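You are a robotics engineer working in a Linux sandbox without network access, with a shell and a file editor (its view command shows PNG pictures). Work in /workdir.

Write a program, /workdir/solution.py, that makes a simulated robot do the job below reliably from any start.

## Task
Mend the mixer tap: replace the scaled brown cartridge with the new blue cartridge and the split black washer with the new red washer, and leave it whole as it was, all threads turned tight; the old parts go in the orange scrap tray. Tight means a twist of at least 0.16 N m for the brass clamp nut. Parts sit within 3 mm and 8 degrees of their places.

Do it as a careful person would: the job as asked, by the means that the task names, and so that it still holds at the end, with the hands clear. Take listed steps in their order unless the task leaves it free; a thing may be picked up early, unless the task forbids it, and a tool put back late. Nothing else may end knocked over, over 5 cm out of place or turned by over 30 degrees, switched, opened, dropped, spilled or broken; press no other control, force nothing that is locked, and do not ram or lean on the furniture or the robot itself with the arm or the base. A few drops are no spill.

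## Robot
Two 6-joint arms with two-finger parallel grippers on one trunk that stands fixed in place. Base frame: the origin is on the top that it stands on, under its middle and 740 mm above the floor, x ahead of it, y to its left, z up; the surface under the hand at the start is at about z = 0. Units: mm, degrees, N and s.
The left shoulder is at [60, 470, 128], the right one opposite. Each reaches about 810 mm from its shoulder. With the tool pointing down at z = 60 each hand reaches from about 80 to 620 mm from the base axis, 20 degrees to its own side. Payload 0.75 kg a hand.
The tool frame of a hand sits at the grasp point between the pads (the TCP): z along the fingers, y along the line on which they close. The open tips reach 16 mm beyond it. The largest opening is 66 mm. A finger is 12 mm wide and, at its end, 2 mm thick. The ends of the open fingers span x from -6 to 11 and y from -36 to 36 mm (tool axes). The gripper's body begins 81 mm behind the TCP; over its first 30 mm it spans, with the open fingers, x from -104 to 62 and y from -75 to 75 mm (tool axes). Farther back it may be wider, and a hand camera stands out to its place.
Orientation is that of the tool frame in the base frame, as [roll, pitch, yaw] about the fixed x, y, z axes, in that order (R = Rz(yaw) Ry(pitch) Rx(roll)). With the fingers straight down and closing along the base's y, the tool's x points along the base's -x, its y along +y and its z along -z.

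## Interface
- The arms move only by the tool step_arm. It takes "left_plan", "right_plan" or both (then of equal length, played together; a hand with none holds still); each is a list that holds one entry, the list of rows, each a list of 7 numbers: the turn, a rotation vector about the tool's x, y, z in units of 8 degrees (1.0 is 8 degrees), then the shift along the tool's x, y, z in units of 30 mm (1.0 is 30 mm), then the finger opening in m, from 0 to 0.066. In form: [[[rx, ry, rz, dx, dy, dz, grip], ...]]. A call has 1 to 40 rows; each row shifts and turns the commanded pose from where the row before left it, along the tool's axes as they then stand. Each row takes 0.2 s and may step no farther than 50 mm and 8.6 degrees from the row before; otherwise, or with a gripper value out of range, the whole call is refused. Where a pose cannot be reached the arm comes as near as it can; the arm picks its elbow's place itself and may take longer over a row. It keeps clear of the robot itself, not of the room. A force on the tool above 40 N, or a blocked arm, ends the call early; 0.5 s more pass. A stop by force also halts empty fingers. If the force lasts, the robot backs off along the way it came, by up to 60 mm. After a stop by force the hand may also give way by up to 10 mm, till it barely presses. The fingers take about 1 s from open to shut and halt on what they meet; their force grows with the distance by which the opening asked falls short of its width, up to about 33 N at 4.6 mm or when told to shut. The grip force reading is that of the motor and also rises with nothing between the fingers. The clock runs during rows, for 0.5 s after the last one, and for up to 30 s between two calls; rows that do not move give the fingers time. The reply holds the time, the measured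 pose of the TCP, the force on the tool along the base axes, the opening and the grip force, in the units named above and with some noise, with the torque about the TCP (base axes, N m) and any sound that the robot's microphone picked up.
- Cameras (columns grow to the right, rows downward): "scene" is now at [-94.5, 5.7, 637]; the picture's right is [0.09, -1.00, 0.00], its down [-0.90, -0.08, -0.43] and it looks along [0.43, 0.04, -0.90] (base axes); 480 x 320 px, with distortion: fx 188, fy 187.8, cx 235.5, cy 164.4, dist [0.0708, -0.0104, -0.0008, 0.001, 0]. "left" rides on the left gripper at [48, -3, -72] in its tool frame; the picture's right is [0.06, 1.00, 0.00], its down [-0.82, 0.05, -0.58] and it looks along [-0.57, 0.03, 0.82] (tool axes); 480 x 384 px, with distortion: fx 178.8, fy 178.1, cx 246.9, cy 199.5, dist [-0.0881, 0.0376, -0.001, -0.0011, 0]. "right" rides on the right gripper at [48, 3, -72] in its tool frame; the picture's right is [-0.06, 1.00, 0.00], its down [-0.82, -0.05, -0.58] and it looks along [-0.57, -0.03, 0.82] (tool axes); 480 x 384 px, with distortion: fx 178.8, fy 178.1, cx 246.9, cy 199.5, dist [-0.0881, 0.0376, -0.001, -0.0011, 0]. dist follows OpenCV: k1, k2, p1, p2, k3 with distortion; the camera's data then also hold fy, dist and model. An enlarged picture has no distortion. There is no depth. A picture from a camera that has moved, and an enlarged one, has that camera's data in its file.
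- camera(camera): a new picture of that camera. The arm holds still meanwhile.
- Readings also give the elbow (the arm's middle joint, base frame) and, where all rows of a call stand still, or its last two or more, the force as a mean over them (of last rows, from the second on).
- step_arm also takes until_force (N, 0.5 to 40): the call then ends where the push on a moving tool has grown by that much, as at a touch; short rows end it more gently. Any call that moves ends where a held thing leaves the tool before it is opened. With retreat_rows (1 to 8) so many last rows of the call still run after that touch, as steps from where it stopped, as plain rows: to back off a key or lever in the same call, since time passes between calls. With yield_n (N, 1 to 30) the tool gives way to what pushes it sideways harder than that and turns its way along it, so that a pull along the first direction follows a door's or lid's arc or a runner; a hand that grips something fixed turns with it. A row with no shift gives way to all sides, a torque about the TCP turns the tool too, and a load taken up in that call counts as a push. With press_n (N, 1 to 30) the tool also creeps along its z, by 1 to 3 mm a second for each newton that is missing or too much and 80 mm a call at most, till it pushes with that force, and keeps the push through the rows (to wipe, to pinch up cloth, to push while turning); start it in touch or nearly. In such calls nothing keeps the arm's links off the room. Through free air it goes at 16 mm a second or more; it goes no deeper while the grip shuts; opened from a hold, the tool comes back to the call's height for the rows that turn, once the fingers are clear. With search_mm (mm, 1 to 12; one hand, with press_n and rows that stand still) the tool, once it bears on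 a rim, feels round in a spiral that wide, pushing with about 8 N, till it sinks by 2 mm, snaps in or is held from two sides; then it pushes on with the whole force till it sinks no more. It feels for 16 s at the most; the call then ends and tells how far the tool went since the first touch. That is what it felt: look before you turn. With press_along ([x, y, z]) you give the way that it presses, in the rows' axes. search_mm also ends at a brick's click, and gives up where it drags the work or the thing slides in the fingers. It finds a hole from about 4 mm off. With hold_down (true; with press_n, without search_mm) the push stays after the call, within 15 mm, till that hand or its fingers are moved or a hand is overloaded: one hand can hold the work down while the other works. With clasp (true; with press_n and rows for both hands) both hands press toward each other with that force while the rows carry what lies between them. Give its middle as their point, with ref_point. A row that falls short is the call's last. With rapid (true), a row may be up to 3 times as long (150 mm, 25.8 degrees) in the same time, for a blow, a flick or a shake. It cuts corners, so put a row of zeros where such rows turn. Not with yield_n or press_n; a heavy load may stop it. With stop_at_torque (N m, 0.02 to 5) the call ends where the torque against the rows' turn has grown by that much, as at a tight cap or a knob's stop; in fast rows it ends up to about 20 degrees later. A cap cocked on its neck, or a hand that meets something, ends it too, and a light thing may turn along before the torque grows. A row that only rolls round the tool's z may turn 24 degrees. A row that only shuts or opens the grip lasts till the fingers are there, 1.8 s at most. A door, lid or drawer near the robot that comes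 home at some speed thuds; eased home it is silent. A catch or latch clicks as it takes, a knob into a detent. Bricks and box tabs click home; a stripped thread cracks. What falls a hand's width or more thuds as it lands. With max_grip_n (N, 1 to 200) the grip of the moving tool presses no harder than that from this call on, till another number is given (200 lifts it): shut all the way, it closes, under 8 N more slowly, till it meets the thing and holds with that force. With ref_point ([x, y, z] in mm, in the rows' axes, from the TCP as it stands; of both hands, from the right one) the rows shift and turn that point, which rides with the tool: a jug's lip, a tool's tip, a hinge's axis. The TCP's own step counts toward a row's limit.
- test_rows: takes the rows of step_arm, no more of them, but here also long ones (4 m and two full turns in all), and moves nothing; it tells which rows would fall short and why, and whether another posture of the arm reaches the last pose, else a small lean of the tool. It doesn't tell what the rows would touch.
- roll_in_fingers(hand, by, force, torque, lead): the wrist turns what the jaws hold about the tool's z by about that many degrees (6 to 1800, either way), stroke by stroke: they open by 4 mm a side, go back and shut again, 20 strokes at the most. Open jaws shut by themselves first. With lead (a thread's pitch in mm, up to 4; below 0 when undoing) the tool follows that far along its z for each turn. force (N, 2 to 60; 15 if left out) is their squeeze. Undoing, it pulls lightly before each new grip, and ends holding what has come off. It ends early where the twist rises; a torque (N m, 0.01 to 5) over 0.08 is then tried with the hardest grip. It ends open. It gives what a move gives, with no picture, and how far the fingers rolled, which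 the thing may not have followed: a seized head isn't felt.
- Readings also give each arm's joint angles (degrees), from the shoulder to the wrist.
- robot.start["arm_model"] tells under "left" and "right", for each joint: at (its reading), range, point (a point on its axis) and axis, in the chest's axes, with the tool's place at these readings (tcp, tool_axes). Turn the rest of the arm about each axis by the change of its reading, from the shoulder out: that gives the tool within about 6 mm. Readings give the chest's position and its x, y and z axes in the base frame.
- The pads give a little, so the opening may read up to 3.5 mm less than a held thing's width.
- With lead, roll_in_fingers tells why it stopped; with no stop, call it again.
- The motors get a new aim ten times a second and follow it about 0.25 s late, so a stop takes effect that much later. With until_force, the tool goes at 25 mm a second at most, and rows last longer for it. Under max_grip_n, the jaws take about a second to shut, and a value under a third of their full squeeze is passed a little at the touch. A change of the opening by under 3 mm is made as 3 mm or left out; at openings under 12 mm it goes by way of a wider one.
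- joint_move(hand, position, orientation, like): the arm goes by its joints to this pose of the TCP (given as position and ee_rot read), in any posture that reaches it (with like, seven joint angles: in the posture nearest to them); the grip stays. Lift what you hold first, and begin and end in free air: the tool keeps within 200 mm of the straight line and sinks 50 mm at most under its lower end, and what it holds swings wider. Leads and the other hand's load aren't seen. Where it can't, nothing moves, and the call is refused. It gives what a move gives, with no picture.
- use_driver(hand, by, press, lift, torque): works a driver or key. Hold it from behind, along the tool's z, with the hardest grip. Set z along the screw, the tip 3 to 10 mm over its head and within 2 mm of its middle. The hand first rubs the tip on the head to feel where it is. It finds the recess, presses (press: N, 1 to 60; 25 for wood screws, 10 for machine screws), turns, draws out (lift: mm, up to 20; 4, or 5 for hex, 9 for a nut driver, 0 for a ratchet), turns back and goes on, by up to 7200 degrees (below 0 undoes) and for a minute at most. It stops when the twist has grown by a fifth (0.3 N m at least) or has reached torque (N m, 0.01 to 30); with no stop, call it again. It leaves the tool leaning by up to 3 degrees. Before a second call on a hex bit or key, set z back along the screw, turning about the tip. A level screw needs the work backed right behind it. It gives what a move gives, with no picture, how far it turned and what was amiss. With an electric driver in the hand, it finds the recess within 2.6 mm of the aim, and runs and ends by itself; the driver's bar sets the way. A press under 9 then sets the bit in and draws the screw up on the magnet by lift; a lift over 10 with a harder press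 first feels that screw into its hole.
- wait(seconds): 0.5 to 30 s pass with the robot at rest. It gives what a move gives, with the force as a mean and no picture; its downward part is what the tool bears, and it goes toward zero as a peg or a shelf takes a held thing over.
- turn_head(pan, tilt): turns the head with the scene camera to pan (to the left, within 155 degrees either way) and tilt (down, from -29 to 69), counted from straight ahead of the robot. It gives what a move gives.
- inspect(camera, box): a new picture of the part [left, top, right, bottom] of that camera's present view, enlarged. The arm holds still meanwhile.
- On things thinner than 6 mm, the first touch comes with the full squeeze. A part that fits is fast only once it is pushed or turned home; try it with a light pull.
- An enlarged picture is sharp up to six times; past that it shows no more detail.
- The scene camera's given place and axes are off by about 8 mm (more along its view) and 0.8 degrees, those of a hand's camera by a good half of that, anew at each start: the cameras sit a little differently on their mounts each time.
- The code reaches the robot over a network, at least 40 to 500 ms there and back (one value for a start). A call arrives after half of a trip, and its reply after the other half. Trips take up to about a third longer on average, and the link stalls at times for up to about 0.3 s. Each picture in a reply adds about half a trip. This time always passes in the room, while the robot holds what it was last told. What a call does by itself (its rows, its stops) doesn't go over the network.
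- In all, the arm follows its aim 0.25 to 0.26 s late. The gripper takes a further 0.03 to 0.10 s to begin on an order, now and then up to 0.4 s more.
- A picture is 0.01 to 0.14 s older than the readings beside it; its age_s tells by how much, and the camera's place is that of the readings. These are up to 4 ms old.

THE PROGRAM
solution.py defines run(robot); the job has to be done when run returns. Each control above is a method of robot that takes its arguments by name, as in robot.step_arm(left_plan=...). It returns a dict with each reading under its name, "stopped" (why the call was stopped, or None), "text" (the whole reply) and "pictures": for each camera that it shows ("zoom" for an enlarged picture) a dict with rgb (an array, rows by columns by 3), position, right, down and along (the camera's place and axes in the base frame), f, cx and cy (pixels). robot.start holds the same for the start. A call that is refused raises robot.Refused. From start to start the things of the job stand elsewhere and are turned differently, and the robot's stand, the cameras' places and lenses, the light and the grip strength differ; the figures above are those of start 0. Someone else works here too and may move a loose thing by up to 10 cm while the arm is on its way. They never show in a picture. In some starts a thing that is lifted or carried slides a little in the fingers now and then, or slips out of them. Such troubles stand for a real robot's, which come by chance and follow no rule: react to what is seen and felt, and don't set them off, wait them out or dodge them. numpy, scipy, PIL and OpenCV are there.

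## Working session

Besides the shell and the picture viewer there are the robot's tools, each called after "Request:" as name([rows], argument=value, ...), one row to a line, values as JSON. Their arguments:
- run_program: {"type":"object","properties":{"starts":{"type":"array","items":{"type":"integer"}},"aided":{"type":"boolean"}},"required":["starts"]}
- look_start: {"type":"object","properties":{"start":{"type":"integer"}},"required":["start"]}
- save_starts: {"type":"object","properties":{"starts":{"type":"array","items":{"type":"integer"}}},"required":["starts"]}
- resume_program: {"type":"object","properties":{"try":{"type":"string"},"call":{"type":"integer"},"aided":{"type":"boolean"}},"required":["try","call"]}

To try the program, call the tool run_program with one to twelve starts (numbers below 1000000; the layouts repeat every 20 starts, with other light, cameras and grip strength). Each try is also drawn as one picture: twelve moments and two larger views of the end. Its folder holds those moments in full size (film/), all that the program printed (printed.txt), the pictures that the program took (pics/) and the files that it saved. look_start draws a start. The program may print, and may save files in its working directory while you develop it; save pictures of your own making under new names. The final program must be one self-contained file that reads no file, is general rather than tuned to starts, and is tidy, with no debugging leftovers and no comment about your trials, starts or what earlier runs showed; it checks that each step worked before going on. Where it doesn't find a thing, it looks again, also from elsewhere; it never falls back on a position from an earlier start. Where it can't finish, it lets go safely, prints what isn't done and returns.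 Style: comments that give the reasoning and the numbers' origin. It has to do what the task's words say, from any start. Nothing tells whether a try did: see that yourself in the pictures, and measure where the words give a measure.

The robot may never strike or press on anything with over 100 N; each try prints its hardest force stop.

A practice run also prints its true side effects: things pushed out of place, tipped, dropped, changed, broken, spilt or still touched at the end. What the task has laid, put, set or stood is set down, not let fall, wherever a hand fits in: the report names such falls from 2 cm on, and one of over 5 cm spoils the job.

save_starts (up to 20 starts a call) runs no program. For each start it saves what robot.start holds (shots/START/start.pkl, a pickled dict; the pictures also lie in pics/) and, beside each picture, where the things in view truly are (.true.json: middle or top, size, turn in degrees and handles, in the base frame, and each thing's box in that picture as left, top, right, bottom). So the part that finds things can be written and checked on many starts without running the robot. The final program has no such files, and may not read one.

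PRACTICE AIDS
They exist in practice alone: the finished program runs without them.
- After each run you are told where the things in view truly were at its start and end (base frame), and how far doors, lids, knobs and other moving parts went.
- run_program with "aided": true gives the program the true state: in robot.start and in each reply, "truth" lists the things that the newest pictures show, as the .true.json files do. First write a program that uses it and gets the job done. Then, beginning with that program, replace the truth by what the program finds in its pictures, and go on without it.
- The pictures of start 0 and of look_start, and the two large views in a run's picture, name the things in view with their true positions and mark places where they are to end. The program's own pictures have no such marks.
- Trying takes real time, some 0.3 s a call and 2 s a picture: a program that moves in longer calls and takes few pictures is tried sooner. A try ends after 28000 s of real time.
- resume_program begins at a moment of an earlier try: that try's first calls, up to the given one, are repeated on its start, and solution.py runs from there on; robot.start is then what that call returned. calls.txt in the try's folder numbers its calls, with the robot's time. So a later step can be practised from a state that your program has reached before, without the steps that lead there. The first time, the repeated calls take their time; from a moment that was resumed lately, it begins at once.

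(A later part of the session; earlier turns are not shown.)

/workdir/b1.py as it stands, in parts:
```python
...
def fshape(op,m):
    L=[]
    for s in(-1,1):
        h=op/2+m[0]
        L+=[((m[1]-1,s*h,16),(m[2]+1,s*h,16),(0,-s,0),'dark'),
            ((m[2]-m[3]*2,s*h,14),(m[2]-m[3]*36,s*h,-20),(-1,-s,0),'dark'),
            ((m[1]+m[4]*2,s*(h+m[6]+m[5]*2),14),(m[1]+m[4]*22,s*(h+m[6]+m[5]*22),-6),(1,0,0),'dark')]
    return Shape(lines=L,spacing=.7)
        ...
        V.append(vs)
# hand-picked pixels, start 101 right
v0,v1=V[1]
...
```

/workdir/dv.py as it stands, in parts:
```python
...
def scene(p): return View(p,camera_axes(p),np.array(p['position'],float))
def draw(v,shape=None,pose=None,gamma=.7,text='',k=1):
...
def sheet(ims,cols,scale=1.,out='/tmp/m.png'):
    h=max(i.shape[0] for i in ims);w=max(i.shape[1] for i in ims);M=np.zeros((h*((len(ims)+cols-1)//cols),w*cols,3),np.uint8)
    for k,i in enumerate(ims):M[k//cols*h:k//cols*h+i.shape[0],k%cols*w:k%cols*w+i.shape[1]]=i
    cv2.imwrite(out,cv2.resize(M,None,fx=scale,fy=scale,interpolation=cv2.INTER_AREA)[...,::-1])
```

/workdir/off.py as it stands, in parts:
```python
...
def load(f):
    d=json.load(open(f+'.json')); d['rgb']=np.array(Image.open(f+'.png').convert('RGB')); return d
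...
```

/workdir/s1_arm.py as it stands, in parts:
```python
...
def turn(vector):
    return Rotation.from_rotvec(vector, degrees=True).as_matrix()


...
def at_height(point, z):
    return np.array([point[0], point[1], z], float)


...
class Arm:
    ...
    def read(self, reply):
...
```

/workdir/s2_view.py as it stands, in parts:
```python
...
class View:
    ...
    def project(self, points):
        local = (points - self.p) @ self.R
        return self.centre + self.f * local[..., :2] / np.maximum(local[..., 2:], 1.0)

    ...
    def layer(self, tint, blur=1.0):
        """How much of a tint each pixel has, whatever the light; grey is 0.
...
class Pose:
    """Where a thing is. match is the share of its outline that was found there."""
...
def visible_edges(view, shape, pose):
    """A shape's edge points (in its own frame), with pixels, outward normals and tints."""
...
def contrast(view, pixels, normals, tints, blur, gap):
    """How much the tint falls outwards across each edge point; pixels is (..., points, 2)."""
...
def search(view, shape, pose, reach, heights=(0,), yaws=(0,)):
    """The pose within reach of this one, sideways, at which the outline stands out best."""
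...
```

```bash
cd /workdir && python3 - <<'E'
s=open('b1.py').read()
s=s[:s.index('# hand-picked')]+'''
m=np.array([0,10,0,.35,.2,.45,1.5])
for it in range(3):
    O=[];ims=[]
    for i,vs in enumerate(V):
        for v in vs:
            p,R,op,q=v.h;sh=fshape(op,m);P=search(v,sh,Pose(p,R),8,heights=(-6,-3,0,3,6));P=fit(v,sh,P,5,.5,.5)
            pts,px,n,t=visible_edges(v,sh,P);st=np.arange(-6,6.1,.25);c=contrast(v,px+st[:,None,None]*n,n,t,.6,1.2);e=px+st[c.argmax(0)][:,None]*n;ok=c.max(0)>.05
            li=[];fr=[]
            for a in pts:
                best=min((np.linalg.norm(np.cross(a-l[0],np.subtract(l[1],l[0])))/np.linalg.norm(np.subtract(l[1],l[0])),k) for k,l in enumerate(sh.lines))[1];l=sh.lines[best];li.append(best);fr.append(np.linalg.norm(a-l[0])/np.linalg.norm(np.subtract(l[1],l[0])))
            O.append((i,v,np.array(li)[ok],np.array(fr)[ok],e[ok],n[ok],(P.p-p)@R,P.match))
            if i<3:ims.append(draw(v,sh,P,.5))
    def res(x):
        out=[]
        for i,v,li,fr,e,n,*_ in O:
            p,R,op,q=v.h;L=fshape(op,x[:7]).lines;A=np.array([l[0] for l in L])[li];B=np.array([l[1] for l in L])[li];g=x[7+6*i:][:6]
            out.append(((v.project(p+((A+fr[:,None]*(B-A))@turn(g[3:]).T+g[:3])@R.T)-e)*n).sum(1))
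        return np.r_[np.concatenate(out),x[7:]*np.tile([.4]*3+[3]*3,len(V))]
    o=least_squares(res,np.r_[m,np.concatenate([np.r_[O[2*i][6],0,0,0] for i in range(len(V))])],loss='soft_l1',f_scale=.5,max_nfev=8);m=o.x[:7]
    print(m,np.median(np.abs(o.fun)),np.mean([b[7] for b in O]))
G=o.x[7:].reshape(-1,6);print(G.mean(0),G.std(0));print(np.array([O[2*i][6]-O[2*i+1][6] for i in range(len(V))]).std(0),np.array([O[2*i][6]-O[2*i+1][6] for i in range(len(V))]).mean(0),min(b[7] for b in O))
print(np.round(m,3).tolist());print(G)
sheet(ims,3)
'''
open('b1.py','w').write(s)
E
time python3 b1.py
```

```text
[-0.41 10.20 -0.27  0.21  0.15  0.59  1.61] 0.9162028117658672 0.44647303735000865
[ 1.47  7.64 -3.10  0.16  0.25  0.27  0.33] 0.30699191337955356 0.6802344250094279
[ 1.28  7.94 -2.93  0.16  0.23  0.35 -0.23] 0.3429033366709281 0.9040193275885905
[ 0.46 -0.46  2.73  0.11  0.02  0.05] [2.19 2.59 3.73 0.53 0.29 0.33]
[0.53 0.50 1.74] [ 0.59 -0.09 -1.85] 0.7087912087912088
[1.277, 7.939, -2.928, 0.155, 0.227, 0.354, -0.23]
[[-0.05  0.30  0.08 -0.44 -0.73  0.26]
 [ 1.14  2.62  5.49  0.12  0.28 -0.27]
 [ 1.63 -0.17  0.78  0.02  0.26 -0.32]
 [-0.89  0.56  7.13  0.32 -0.08 -0.35]
 [ 3.36  1.80 -0.12 -0.71 -0.07  0.04]
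 [ 0.75 -0.68  1.93  0.24  0.09  0.03]
 [ 3.53 -2.45  1.61  0.44  0.23  0.18]
 [ 3.01 -2.72  3.81  0.55  0.48 -0.11]
 [ 3.44  0.07 -2.34 -0.11  0.35 -0.08]
 [ 1.84  0.66  3.52  0.01  0.55 -0.05]
 [ 2.18  0.05 -2.58 -0.46 -0.03 -0.12]
 [ 0.08  4.99 -0.73 -0.76 -0.08  0.13]
 [-2.86 -4.56  6.76  0.26 -0.15  0.35]
 [ 2.76 -0.76 -4.78  0.81 -0.35  1.20]
 [-1.41  0.49  6.38  0.09 -0.19 -0.03]
 [-1.34 -2.35  7.45  0.47  0.06 -0.15]
 [-4.01  2.82  5.43 -0.52 -0.06 -0.19]
 [-1.94 -6.98  4.83  1.45 -0.30  0.25]
 [-1.44 -1.03  9.01 -0.13  0.15 -0.00]
 [-0.51 -1.88  0.91  0.49 -0.06  0.17]]
real	0m26.659s
user	0m28.844s
sys	0m1.139s
```

View /tmp/m.png

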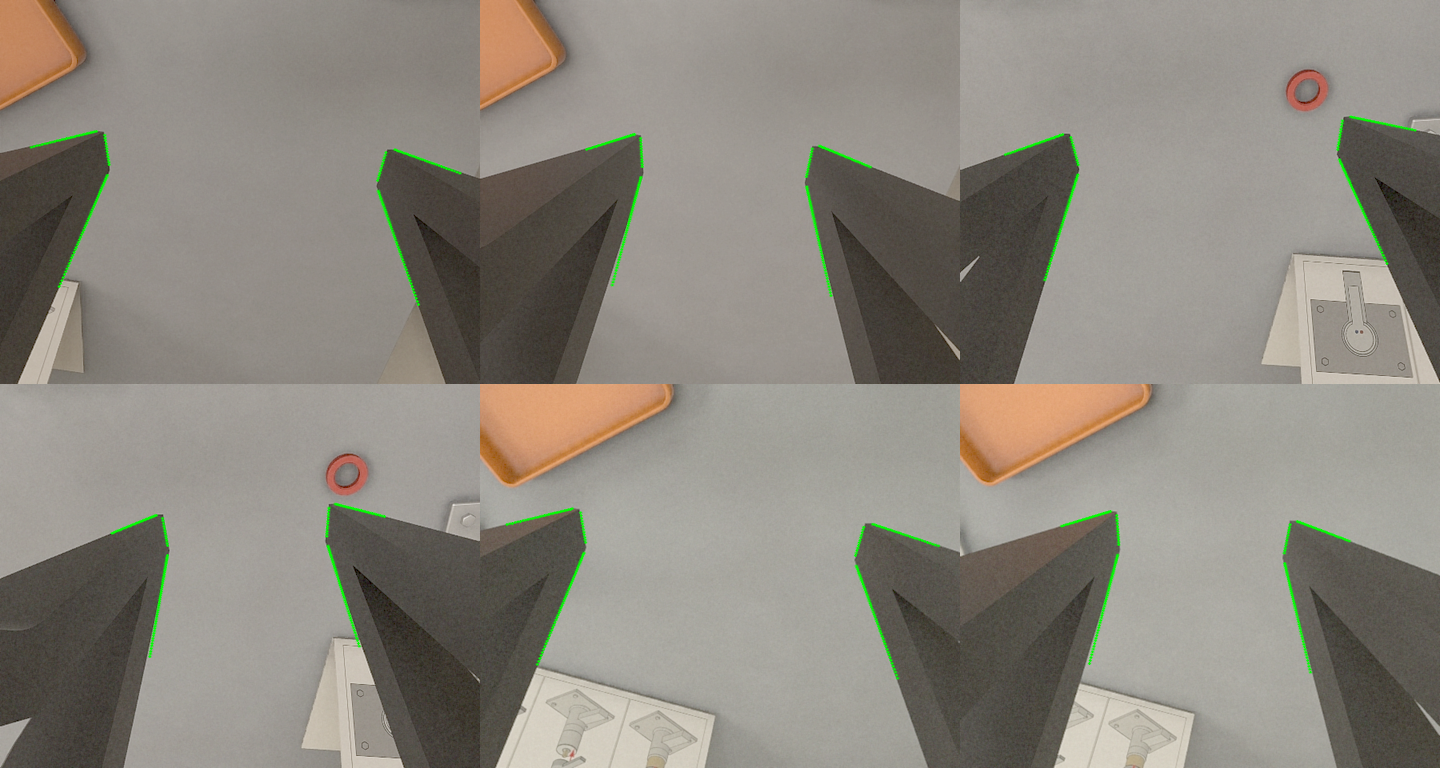

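```bash
cd /workdir && python3 - <<'E'
s=open('b1.py').read()
s=s.replace("h=op/2+m[0]","h=op/2+m[0]+m[8]*(66-op)/26").replace("(m[2]-m[3]*2,s*h,14),(m[2]-m[3]*36,s*h,-20)","(m[2]-m[3]*2,s*(h+m[7]*2),14),(m[2]-m[3]*36,s*(h+m[7]*36),-20)")
s=s.replace("m=np.array([0,10,0,.35,.2,.45,1.5])","m=np.array([2,9.5,-1,.3,.2,.45,1,.1,0])").replace("x[:7]","x[:9]").replace("x[7+6*i:]","x[9+6*i:]").replace("x[7:]*np.tile([.4]*3+[3]*3,len(V))]","x[9:]*np.tile([.4]*3+[3]*3,len(V)),x[9:].reshape(-1,6).mean(0)*30]").replace("o.x[7:]","o.x[9:]").replace("max_nfev=8","max_nfev=20")
open('b1.py','w').write(s)
E
time python3 b1.py
```

```text
[ 2.22  7.69 -2.90  0.37  0.20  0.46  1.56  0.11 -0.83] 0.2999862187754365 0.7459248704966766
[ 1.37  8.31 -1.94  0.36  0.20  0.44  1.95  0.10 -0.54] 0.18858500624990143 0.9766413859155672
[ 0.52  8.45 -1.46  0.36  0.20  0.43  2.11  0.10 -0.21] 0.15624684239499909 0.9932841261162748
[ 0.06 -0.49  1.03  0.21 -0.00  0.06] [2.22 2.68 3.60 0.61 0.36 0.35]
[0.12 1.21 0.35] [-0.01 -0.28  0.04] 0.8655913978494624
[0.517, 8.45, -1.459, 0.364, 0.203, 0.429, 2.105, 0.101, -0.208]
[[-0.16  0.41 -2.30 -0.00 -0.92  0.41]
 [ 0.96  2.68  3.14  0.24  0.32 -0.20]
 [ 1.50 -0.07 -1.72  0.38  0.20 -0.22]
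 [-1.05  0.46  4.67 -0.02 -0.02 -0.42]
 [ 3.29  1.91 -2.59 -0.30 -0.30  0.16]
 [ 0.56 -0.80 -0.47 -0.21  0.10 -0.10]
 [ 3.42 -2.35 -0.82  0.77  0.04  0.27]
 [ 2.85 -2.82  1.42  0.16  0.41 -0.21]
 [ 3.30  0.17 -4.77  0.20  0.20  0.01]
 [ 1.70  0.56  1.11 -0.39  0.52 -0.15]
 [ 2.05  0.13 -5.02 -0.16 -0.18 -0.03]
 [-0.10  5.10 -3.12 -0.44 -0.08  0.30]
 [-3.08 -4.60  4.42  0.14  0.02  0.27]
 [-2.35 -1.61  7.16  2.44 -0.85  1.24]
 [-1.55  0.71  3.93  0.79 -0.09  0.22]
 [-1.49 -2.50  5.01 -0.06  0.17 -0.34]
 [-4.25  3.01  3.05  0.15  0.28  0.06]
 [-2.09 -7.20  2.40  0.51 -0.15 -0.11]
 [-1.62 -0.97  6.58  0.10  0.36  0.04]
 [-0.64 -2.06 -1.57 -0.19 -0.07 -0.05]]
real	0m44.740s
user	0m51.574s
sys	0m1.032s
```

View /tmp/m.png

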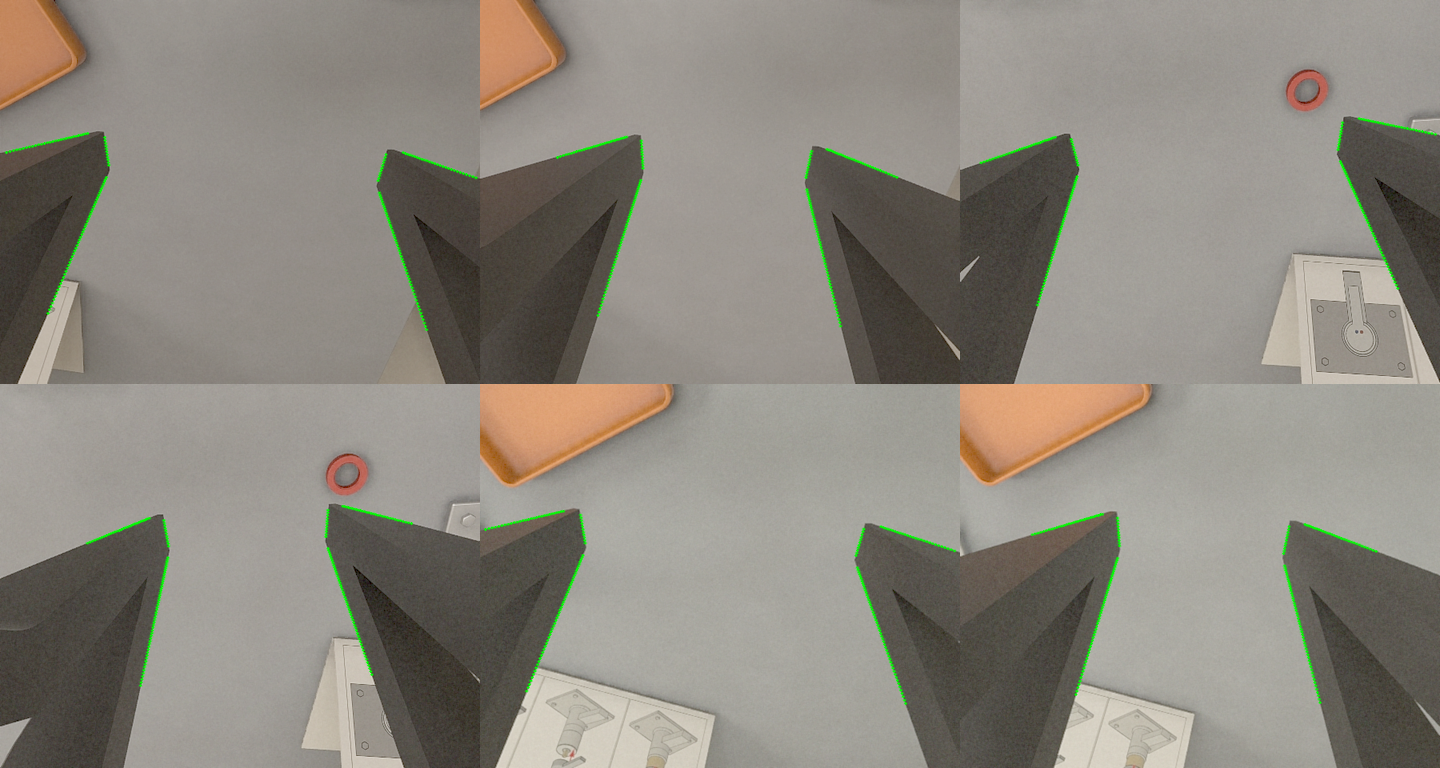

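```bash
cd /workdir && python3 - <<'E'
s=open('b1.py').read()
s=s.replace("h=op/2+m[0]+m[8]*(66-op)/26","h=op/2").replace("m=np.array([2,9.5,-1,.3,.2,.45,1,.1,0])","m=np.array([0,8.6,-1.3,.36,.2,.43,2.1,.1,0])").replace("x[9:].reshape(-1,6).mean(0)*30]","x[9:].reshape(-1,6).mean(0)*[30,1,.1,1,30,1],x[[0,8]]]").replace("range(3):\n    O","range(2):\n    O").replace("P=search(v,sh,Pose(p,R),8,heights=(-6,-3,0,3,6))","P=search(v,sh,Pose(p,R),11,heights=(-9,-6,-3,0,3,6,9))").replace("max_nfev=20","max_nfev=30,x_scale='jac'")
open('b1.py','w').write(s)
E
time python3 b1.py | head -8; for r in 013 017 018 020 021; do echo $r; ls runs/${r}_start0/pics | grep zoom.png | tr '\n' ' '; echo; done; cat mont.py
```

```text
[ 0.00  9.11 -0.70  0.36  0.20  0.44  1.93  0.10  0.00] 0.14991996265143978 0.9991935483870968
[ 0.00  9.08 -0.70  0.36  0.20  0.43  2.03  0.10  0.00] 0.14725874138435768 0.9991935483870968
[ 0.00 -0.51 -0.18  0.08 -0.00 -0.00] [2.25 2.64 3.84 0.35 0.33 0.22]
[0.11 0.02 0.26] [ 0.00 -0.01  0.04] 0.989247311827957
[0.0, 9.078, -0.695, 0.363, 0.202, 0.431, 2.032, 0.101, 0.0]
[[-0.16  0.36 -3.61 -0.02 -0.94  0.41]
 [ 0.93  2.68  1.75  0.27  0.30 -0.18]
 [ 1.47 -0.11 -3.05  0.40  0.17 -0.23]
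013
321_zoom.png 332_zoom.png 335_zoom.png 337_zoom.png 343_zoom.png 344_zoom.png 
017
322_zoom.png 332_zoom.png 336_zoom.png 339_zoom.png 345_zoom.png 346_zoom.png 365_zoom.png 366_zoom.png 378_zoom.png 386_zoom.png 391_zoom.png 401_zoom.png 402_zoom.png 411_zoom.png 412_zoom.png 418_zoom.png 419_zoom.png 423_zoom.png 424_zoom.png 439_zoom.png 444_zoom.png 446_zoom.png 453_zoom.png 454_zoom.png 
018
403_zoom.png 409_zoom.png 410_zoom.png 412_zoom.png 413_zoom.png 418_zoom.png 419_zoom.png 427_zoom.png 428_zoom.png 465_zoom.png 466_zoom.png 474_zoom.png 475_zoom.png 
020
550_zoom.png 569_zoom.png 570_zoom.png 578_zoom.png 581_zoom.png 583_zoom.png 589_zoom.png 590_zoom.png 592_zoom.png 593_zoom.png 604_zoom.png 605_zoom.png 611_zoom.png 612_zoom.png 617_zoom.png 626_zoom.png 629_zoom.png 636_zoom.png 637_zoom.png 
021
638_zoom.png 693_zoom.png 694_zoom.png 699_zoom.png 700_zoom.png 
import sys
from PIL import Image, ImageDraw
def mont(files,out,cols=2,scale=1.0):
    ims=[Image.open(f).convert('RGB') for f in files]
    w=max(i.width for i in ims);h=max(i.height for i in ims)
    w=int(w*scale);h=int(h*scale)
    rows=(len(ims)+cols-1)//cols
    M=Image.new('RGB',(w*cols,h*rows))
    for k,(i,f) in enumerate(zip(ims,files)):
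        i=i.resize((int(i.width*scale),int(i.height*scale)),Image.LANCZOS)
        ImageDraw.Draw(i).text((2,2),'/'.join(f.split('/')[1:]).replace('pics/',''),fill=(0,255,255))
        M.paste(i,((k%cols)*w,(k//cols)*h))
    M.save(out)
if __name__=='__main__':
    mont(sys.argv[3:],'/tmp/m.png',int(sys.argv[1]),float(sys.argv[2]))
real	0m27.064s
user	0m27.160s
sys	0m1.591s
```

```bash
cd /workdir && python3 mont.py 6 0.62 runs/017_start0/pics/*_zoom.png && cp /tmp/m.png /tmp/m1.png && python3 mont.py 6 0.62 runs/020_start0/pics/*_zoom.png runs/018_start0/pics/{403,409,412,418,427}_zoom.png
```

```text
(no output)
```

View /tmp/m1.png

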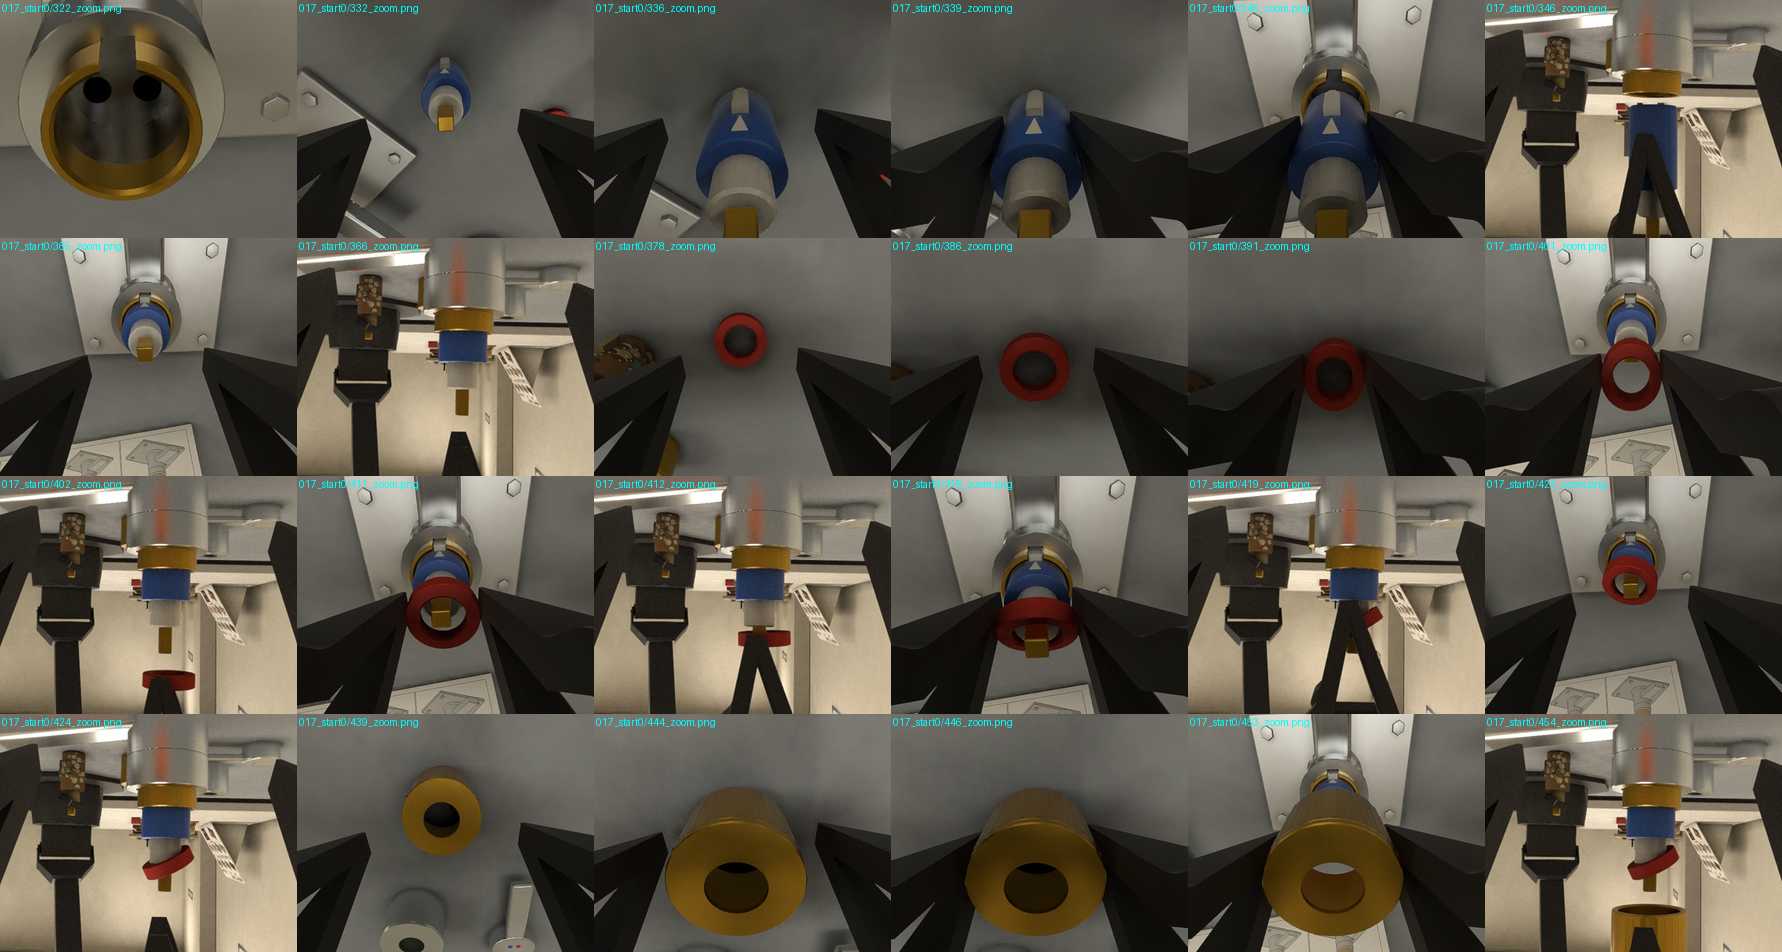

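View /tmp/m.png

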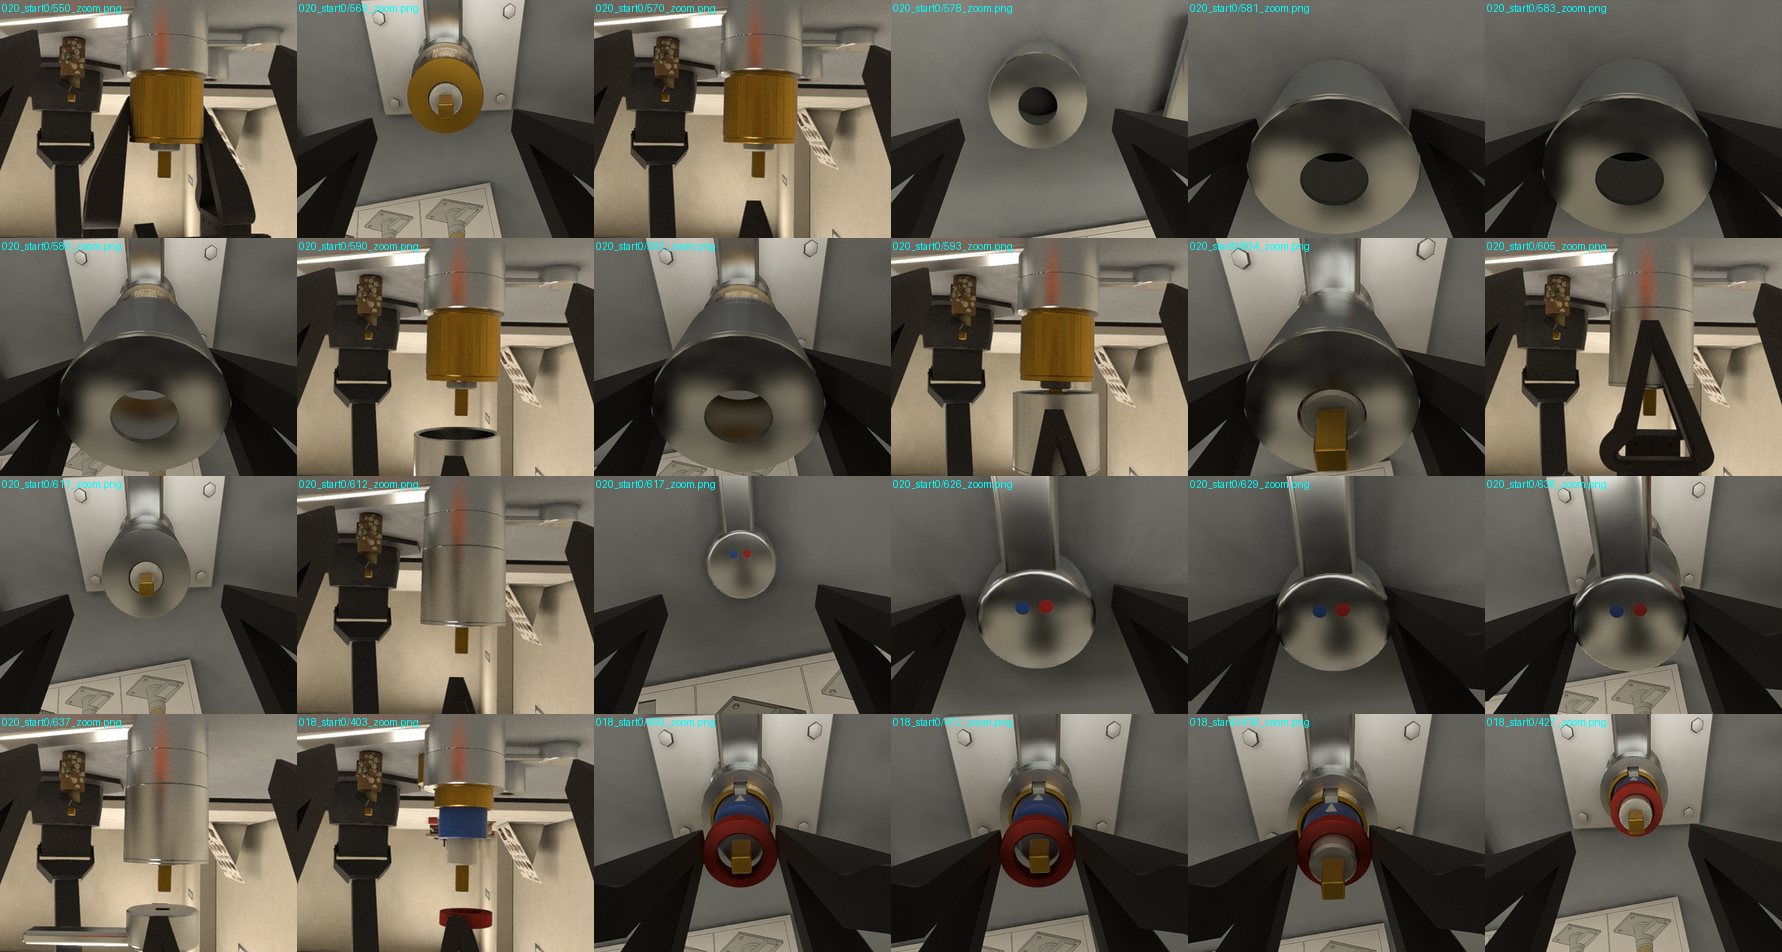

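```bash
cd /workdir && cat > /tmp/v1.py <<'E'
import sys; sys.path.insert(0,'/workdir')
from dv import *
ims=[]
for f in sorted(glob.glob('runs/023*/d.pkl')):
    d=pickle.load(open(f,'rb'))
    v=scene(d['wide']);ims.append(draw(v,gamma=1,text=f[9:17]));print(v.size,v.f)
    for t in('red','blue','orange'):
        L=v.layer(t,.5)
        for n,z in(('new red washer',8),('new blue cartridge',30),('orange scrap tray',4)):
            if t in n:
                u=v.project(at_height(d['truth'][n]['centre'],z)).astype(int);print('  ',t,L[u[1]-7:u[1]+8,u[0]-7:u[0]+8].max().round(2),end='')
    print()
sheet(ims,4,.95)
E
python3 /tmp/v1.py
```

```text
[480 320] 349.6
   red 0.51   blue 0.35   orange 0.63
[480 320] 349.5
   red 0.49   blue 0.46   orange 0.64
[480 320] 349.7
   red 0.5   blue 0.36   orange 0.62
[480 320] 347.3
   red 0.49   blue 0.44   orange 0.68
[480 320] 349.4
   red 0.47   blue 0.49   orange 0.65
[480 320] 348.6
   red 0.47   blue 0.34   orange 0.66
[480 320] 349.5
   red 0.56   blue 0.46   orange 0.61
[480 320] 349.5
   red 0.5   blue 0.43   orange 0.62
[480 320] 348.7
   red 0.52   blue 0.5   orange 0.65
[480 320] 348.3
   red 0.49   blue 0.49   orange 0.66
```

View /tmp/m.png

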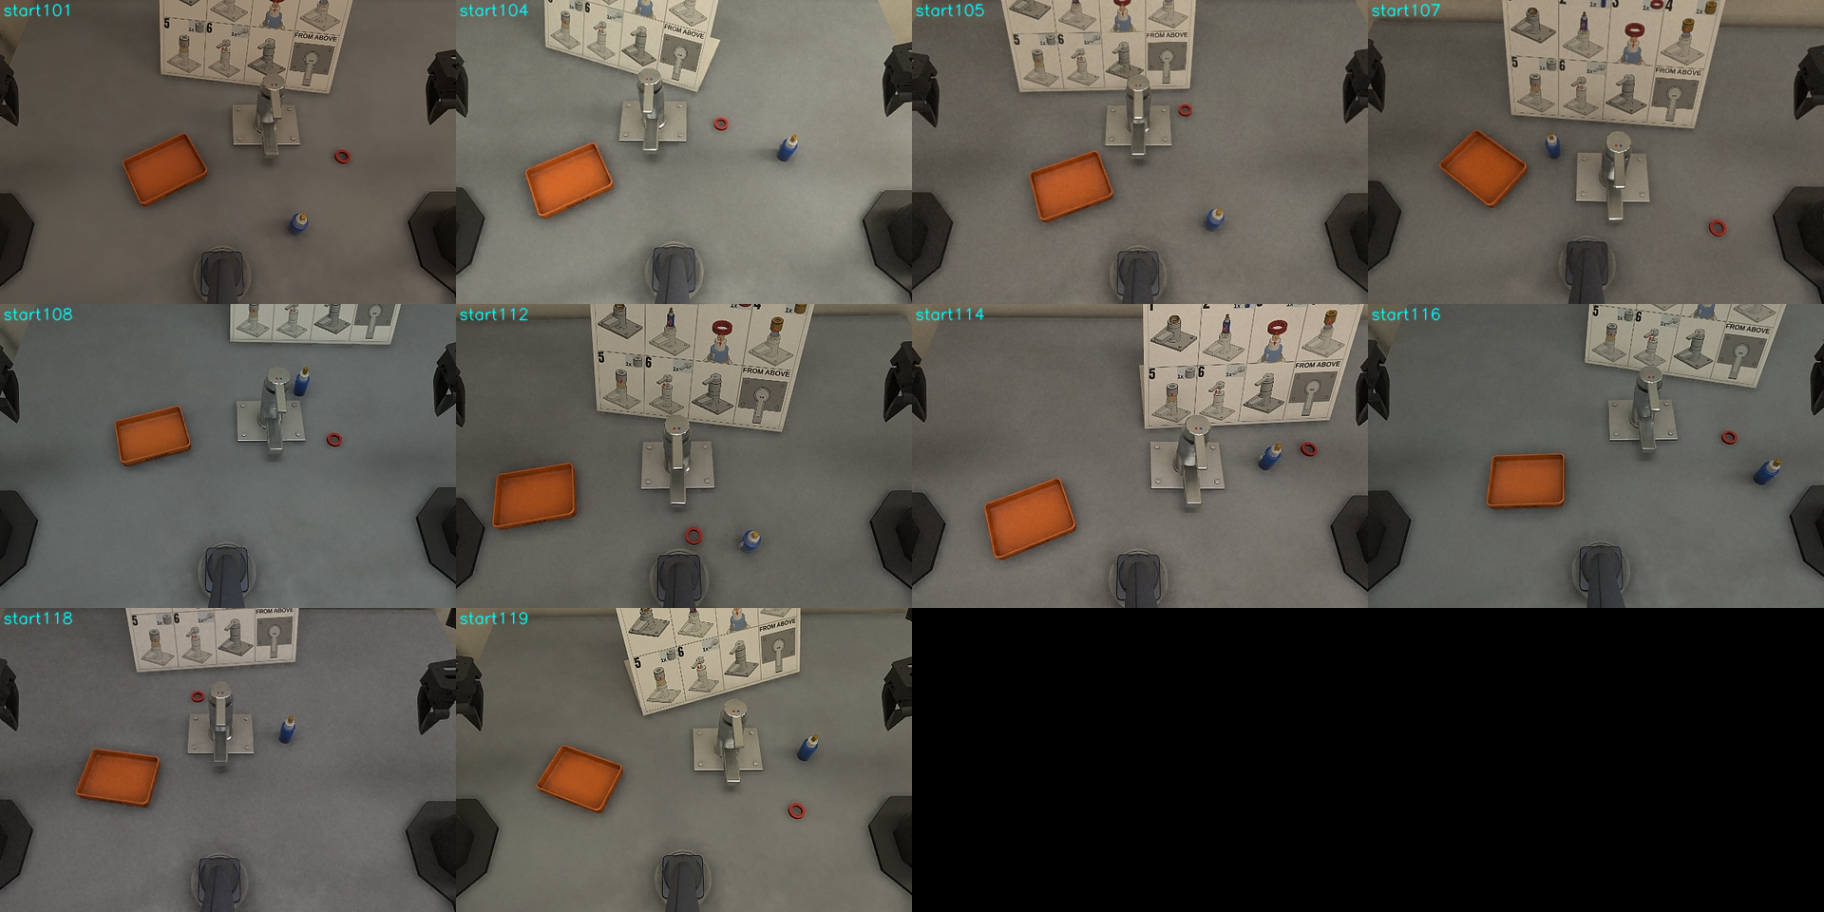

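```bash
cd /workdir && python3 mont.py 4 1 runs/020_start0/pics/{617,626,578,581,569,611}_zoom.png runs/017_start0/pics/{439,444,332,336,322,365}_zoom.png; python3 - <<'E'
import cv2,numpy as np
im=cv2.imread('/tmp/m.png');cv2.imwrite('/tmp/m.png',np.uint8((im/255)**.65*255))
E
```

```text
(no output)
```

View /tmp/m.png

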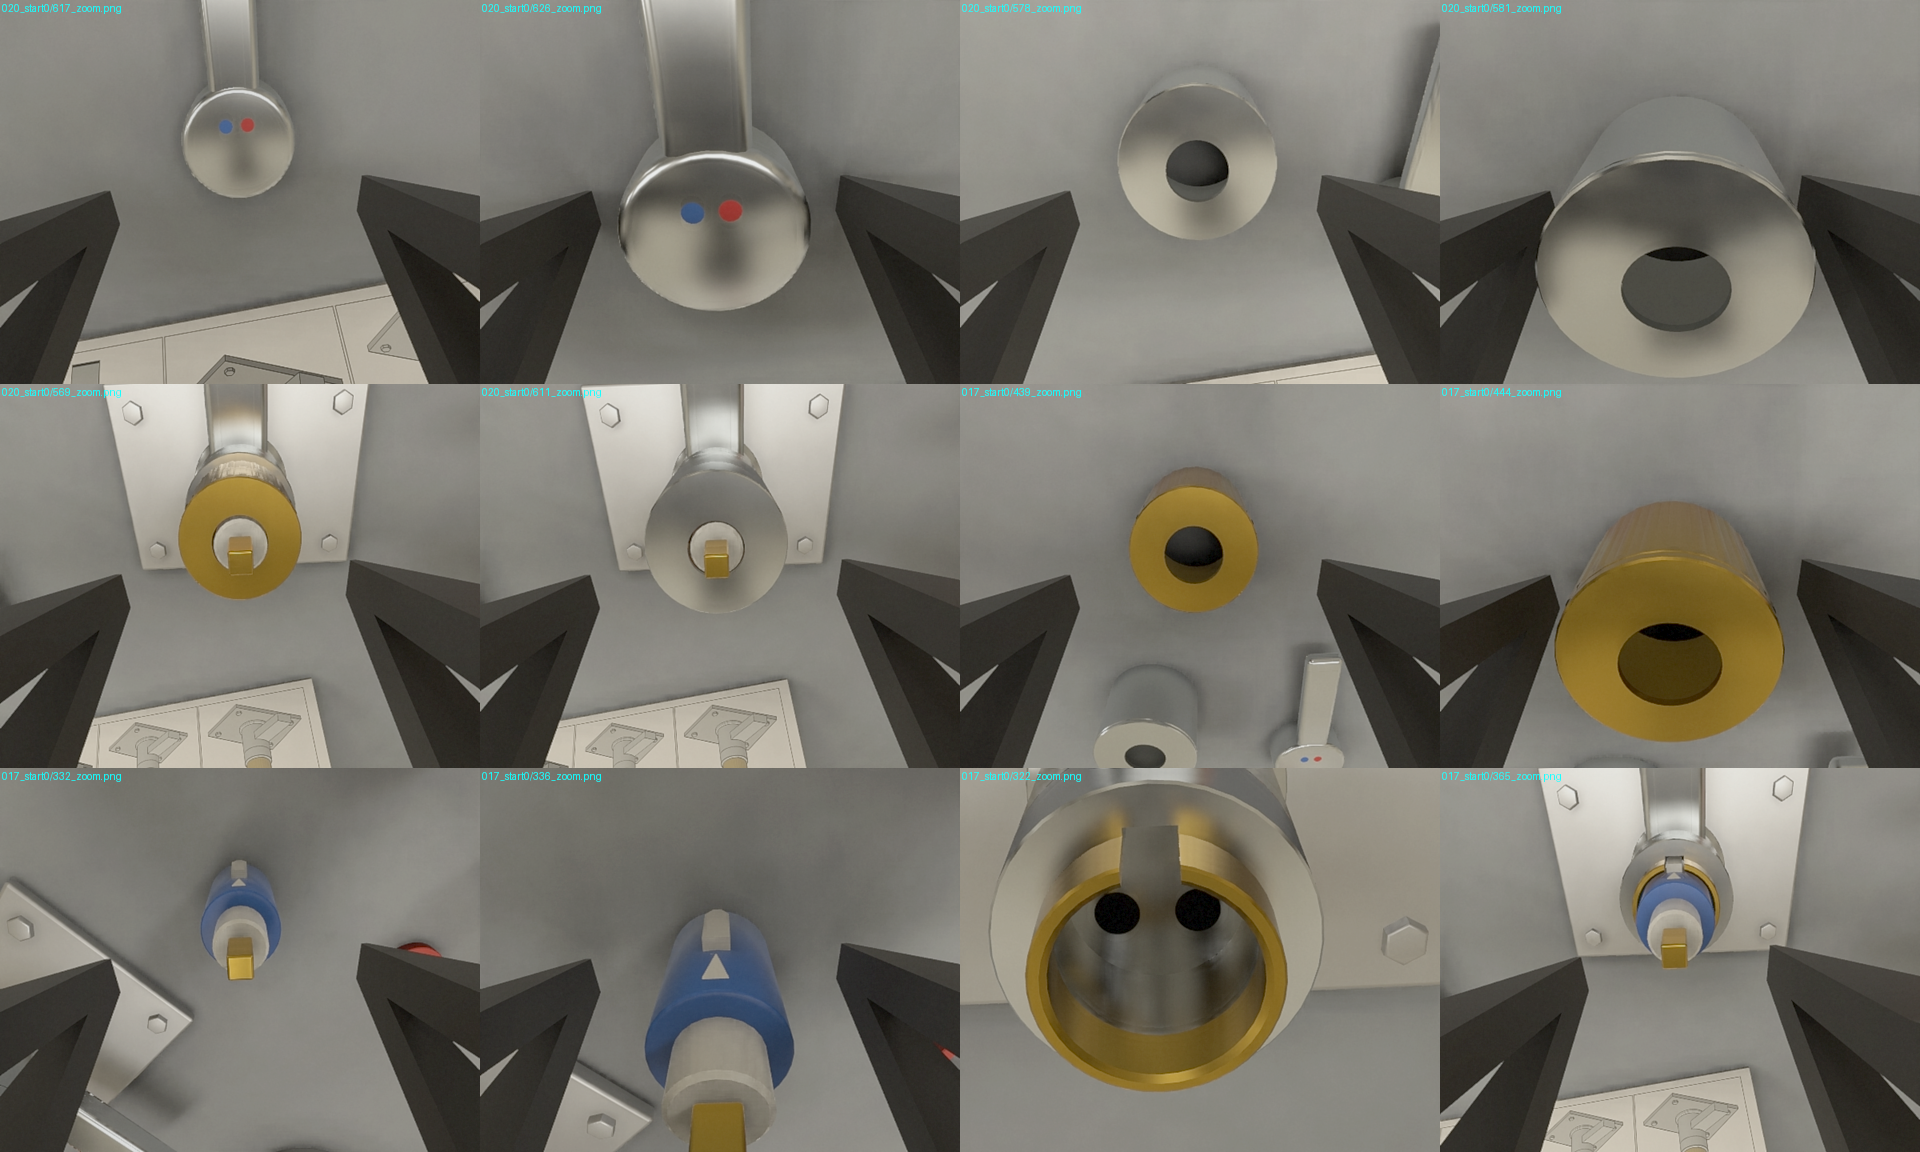

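```bash
cd /workdir && cat pre.py; ls old runs/020_start0 runs/018_start0; cat a2.py | head -50
```

```text
def setup(robot):
    global R,L,tap,off,RD,look,to,descend
    st0=pickle.load(open('/workdir/shots/0/start.pkl','rb'))
    r=robot.wait(seconds=.5);robot.start=r
    R=Arm(robot,'right',st0);L=Arm(robot,'left',st0)
    if R.gf>3:R.grip=0
    tap=np.array([230,0,0.]);off=np.array([-3.5,3.5,5.]);RD=rv([-1.6,-.8,-2.5])@DOWN
    def look(keys=None,z0=60,z1=180,side=True):
        r=robot.inspect(camera='right',box=[130,70,360,254])
        if side:L.zoom(cyl(tap,25,z0,z1),2)
        if keys:truth(r,keys)
    def to(p,yaw=0,**k): R.settle(np.array(p,float)-off,RD@Rz(-yaw),**k)
    def descend(xy,zf,keys,yaw=0):
        for z,f in zf:
            R.move(np.r_[xy,z]-off,RD@Rz(-yaw),step=4,push=f,hold=1);R.show('z%g f%g'%(z,f),keys)
old:
a1.py
a3.py
a4.py
a5.py
a6.py
lib0.py
obs.pkl

runs/018_start0:
calls.txt
film
film.png
log.txt
pics
printed.txt
solution.py

runs/020_start0:
calls.txt
film
film.png
log.txt
pics
printed.txt
solution.py
from off import *
import sys
from scipy.ndimage import map_coordinates as mc
from scipy.optimize import least_squares
def plate_pts(a=55,b=75,h=6,n=30):
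    P=[];N=[]
    t=np.linspace(-.94,.94,n)
    for sx in(-1,1):
        P+=[np.c_[np.full(n,sx*a),t*b,np.full(n,h)],np.c_[t*a,np.full(n,sx*b),np.full(n,h)]]
        N+=[np.tile([sx,0,0],(n,1)),np.tile([0,sx,0],(n,1))]
    return np.concatenate(P),np.concatenate(N).astype(float)
def normals(d,P,N,R,p):
    T=np.cross([0,0,1.],N);u=proj(d,P,R,p);t=proj(d,P+T*.1,R,p)-u;n=np.c_[t[:,1],-t[:,0]];n/=np.linalg.norm(n,axis=1)[:,None]
    n*=np.sign(((proj(d,P+N*.1,R,p)-u)*n).sum(1))[:,None];return u,n
def visible(P,c,tap):
    # tap column + spout + lever
    t=np.linspace(0.01,1,80)[:,None,None];X=P+t*(c-P)-tap
    col=(np.hypot(X[...,0],X[...,1])<30)&(X[...,2]<160)
    sp=(np.abs(X[...,1])<19)&(X[...,0]<0)&(X[...,0]>-130)&(X[...,2]>30)&(X[...,2]<70)
    lv=(np.abs(X[...,1])<13)&(X[...,0]<0)&(X[...,0]>-90)&(X[...,2]>135)&(X[...,2]<160)
    return ~(col|sp|lv).any(0)
def fit(d,tap,R,p,dims=(55,75,6),draw=None):
    P,N=plate_pts(*dims);P=P+tap
    g=cv2.GaussianBlur(d['rgb'].astype(np.float32).mean(2),(0,0),1.0);lg=np.log(g+10)
    dark=cv2.dilate((cv2.GaussianBlur(g,(0,0),2)<38).astype(np.uint8),np.ones((9,9)))>0
    g2=cv2.GaussianBlur(lg,(0,0),2);gx=cv2.Sobel(g2,cv2.CV_32F,1,0)/8*~dark;gy=cv2.Sobel(g2,cv2.CV_32F,0,1)/8*~dark
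    best=None;v=visible(P,p,tap)
    GX=np.pad(gx[::2,::2],150);GY=np.pad(gy[::2,::2],150);side=(np.arange(len(P))//30)[v]
    for yaw in np.arange(-8,8.1,2):
        Q=Rot.from_euler('z',yaw,degrees=True).as_matrix();R2=Q@R;p2=Q@(p-tap)+tap
        u,n=normals(d,P[v],N[v],R2,p2);S=np.zeros((4,81,81),np.float32)
        for (a,b),(nx,ny),k in zip(np.round(u/2).astype(int)+150,n,side):
            if 40<=a<490 and 40<=b<450:S[k]+=np.clip(-(GX[b-40:b+41,a-40:a+41]*nx+GY[b-40:b+41,a-40:a+41]*ny),0,.03)
        S=sum(cv2.GaussianBlur(cv2.dilate(x**2,np.ones((9,9))),(0,0),2)**.5 for x in S)
        k=np.unravel_index(S.argmax(),S.shape)
        if best is None or S[k]>best[0]:best=(S[k],R2,p2,2*(k[1]-40),2*(k[0]-40))
    _,R,p,du,dv=best;z=(tap-p)@R[:,2];p=p-(R[:,0]*du+R[:,1]*dv)*z/d['f']
    for L in(20,10,3,2.5):
        v=visible(P,p,tap);u,n=normals(d,P[v],N[v],R,p);s=np.arange(-L-1,L+1.01,.5)
        X=u[:,None]+s[None,:,None]*n[:,None];pr=mc(g,[X[...,1],X[...,0]],order=1,cval=np.nan);gr=-(pr[:,2:]-pr[:,:-2])
        ok=np.isfinite(gr).all(1);gr=np.nan_to_num(gr)
        if L>5:
            side=(np.arange(len(P))//30)[v];tt=np.tile(np.linspace(0,1,30),4)[v];W=gr.shape[1];gc=np.clip(gr,0,10)
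            for sd in range(4):
                I=np.where(side==sd)[0]
                if len(I)==0:continue
                a_,b_=np.meshgrid(np.arange(W),np.arange(W));a_=a_.ravel();b_=b_.ravel()
                K=np.round(a_[:,None]+(b_-a_)[:,None]*tt[I]).astype(int);kb=K[(gc[I[None,:],K].sum(1)-.01*np.abs(a_-b_)).argmax()]
                gr[I]*=np.abs(np.arange(W)[None]-kb[:,None])<=4
        k=np.clip(gr.argmax(1),1,gr.shape[1]-2);i=np.arange(len(k));a,b,c=gr[i,k-1],gr[i,k],gr[i,k+1]
```

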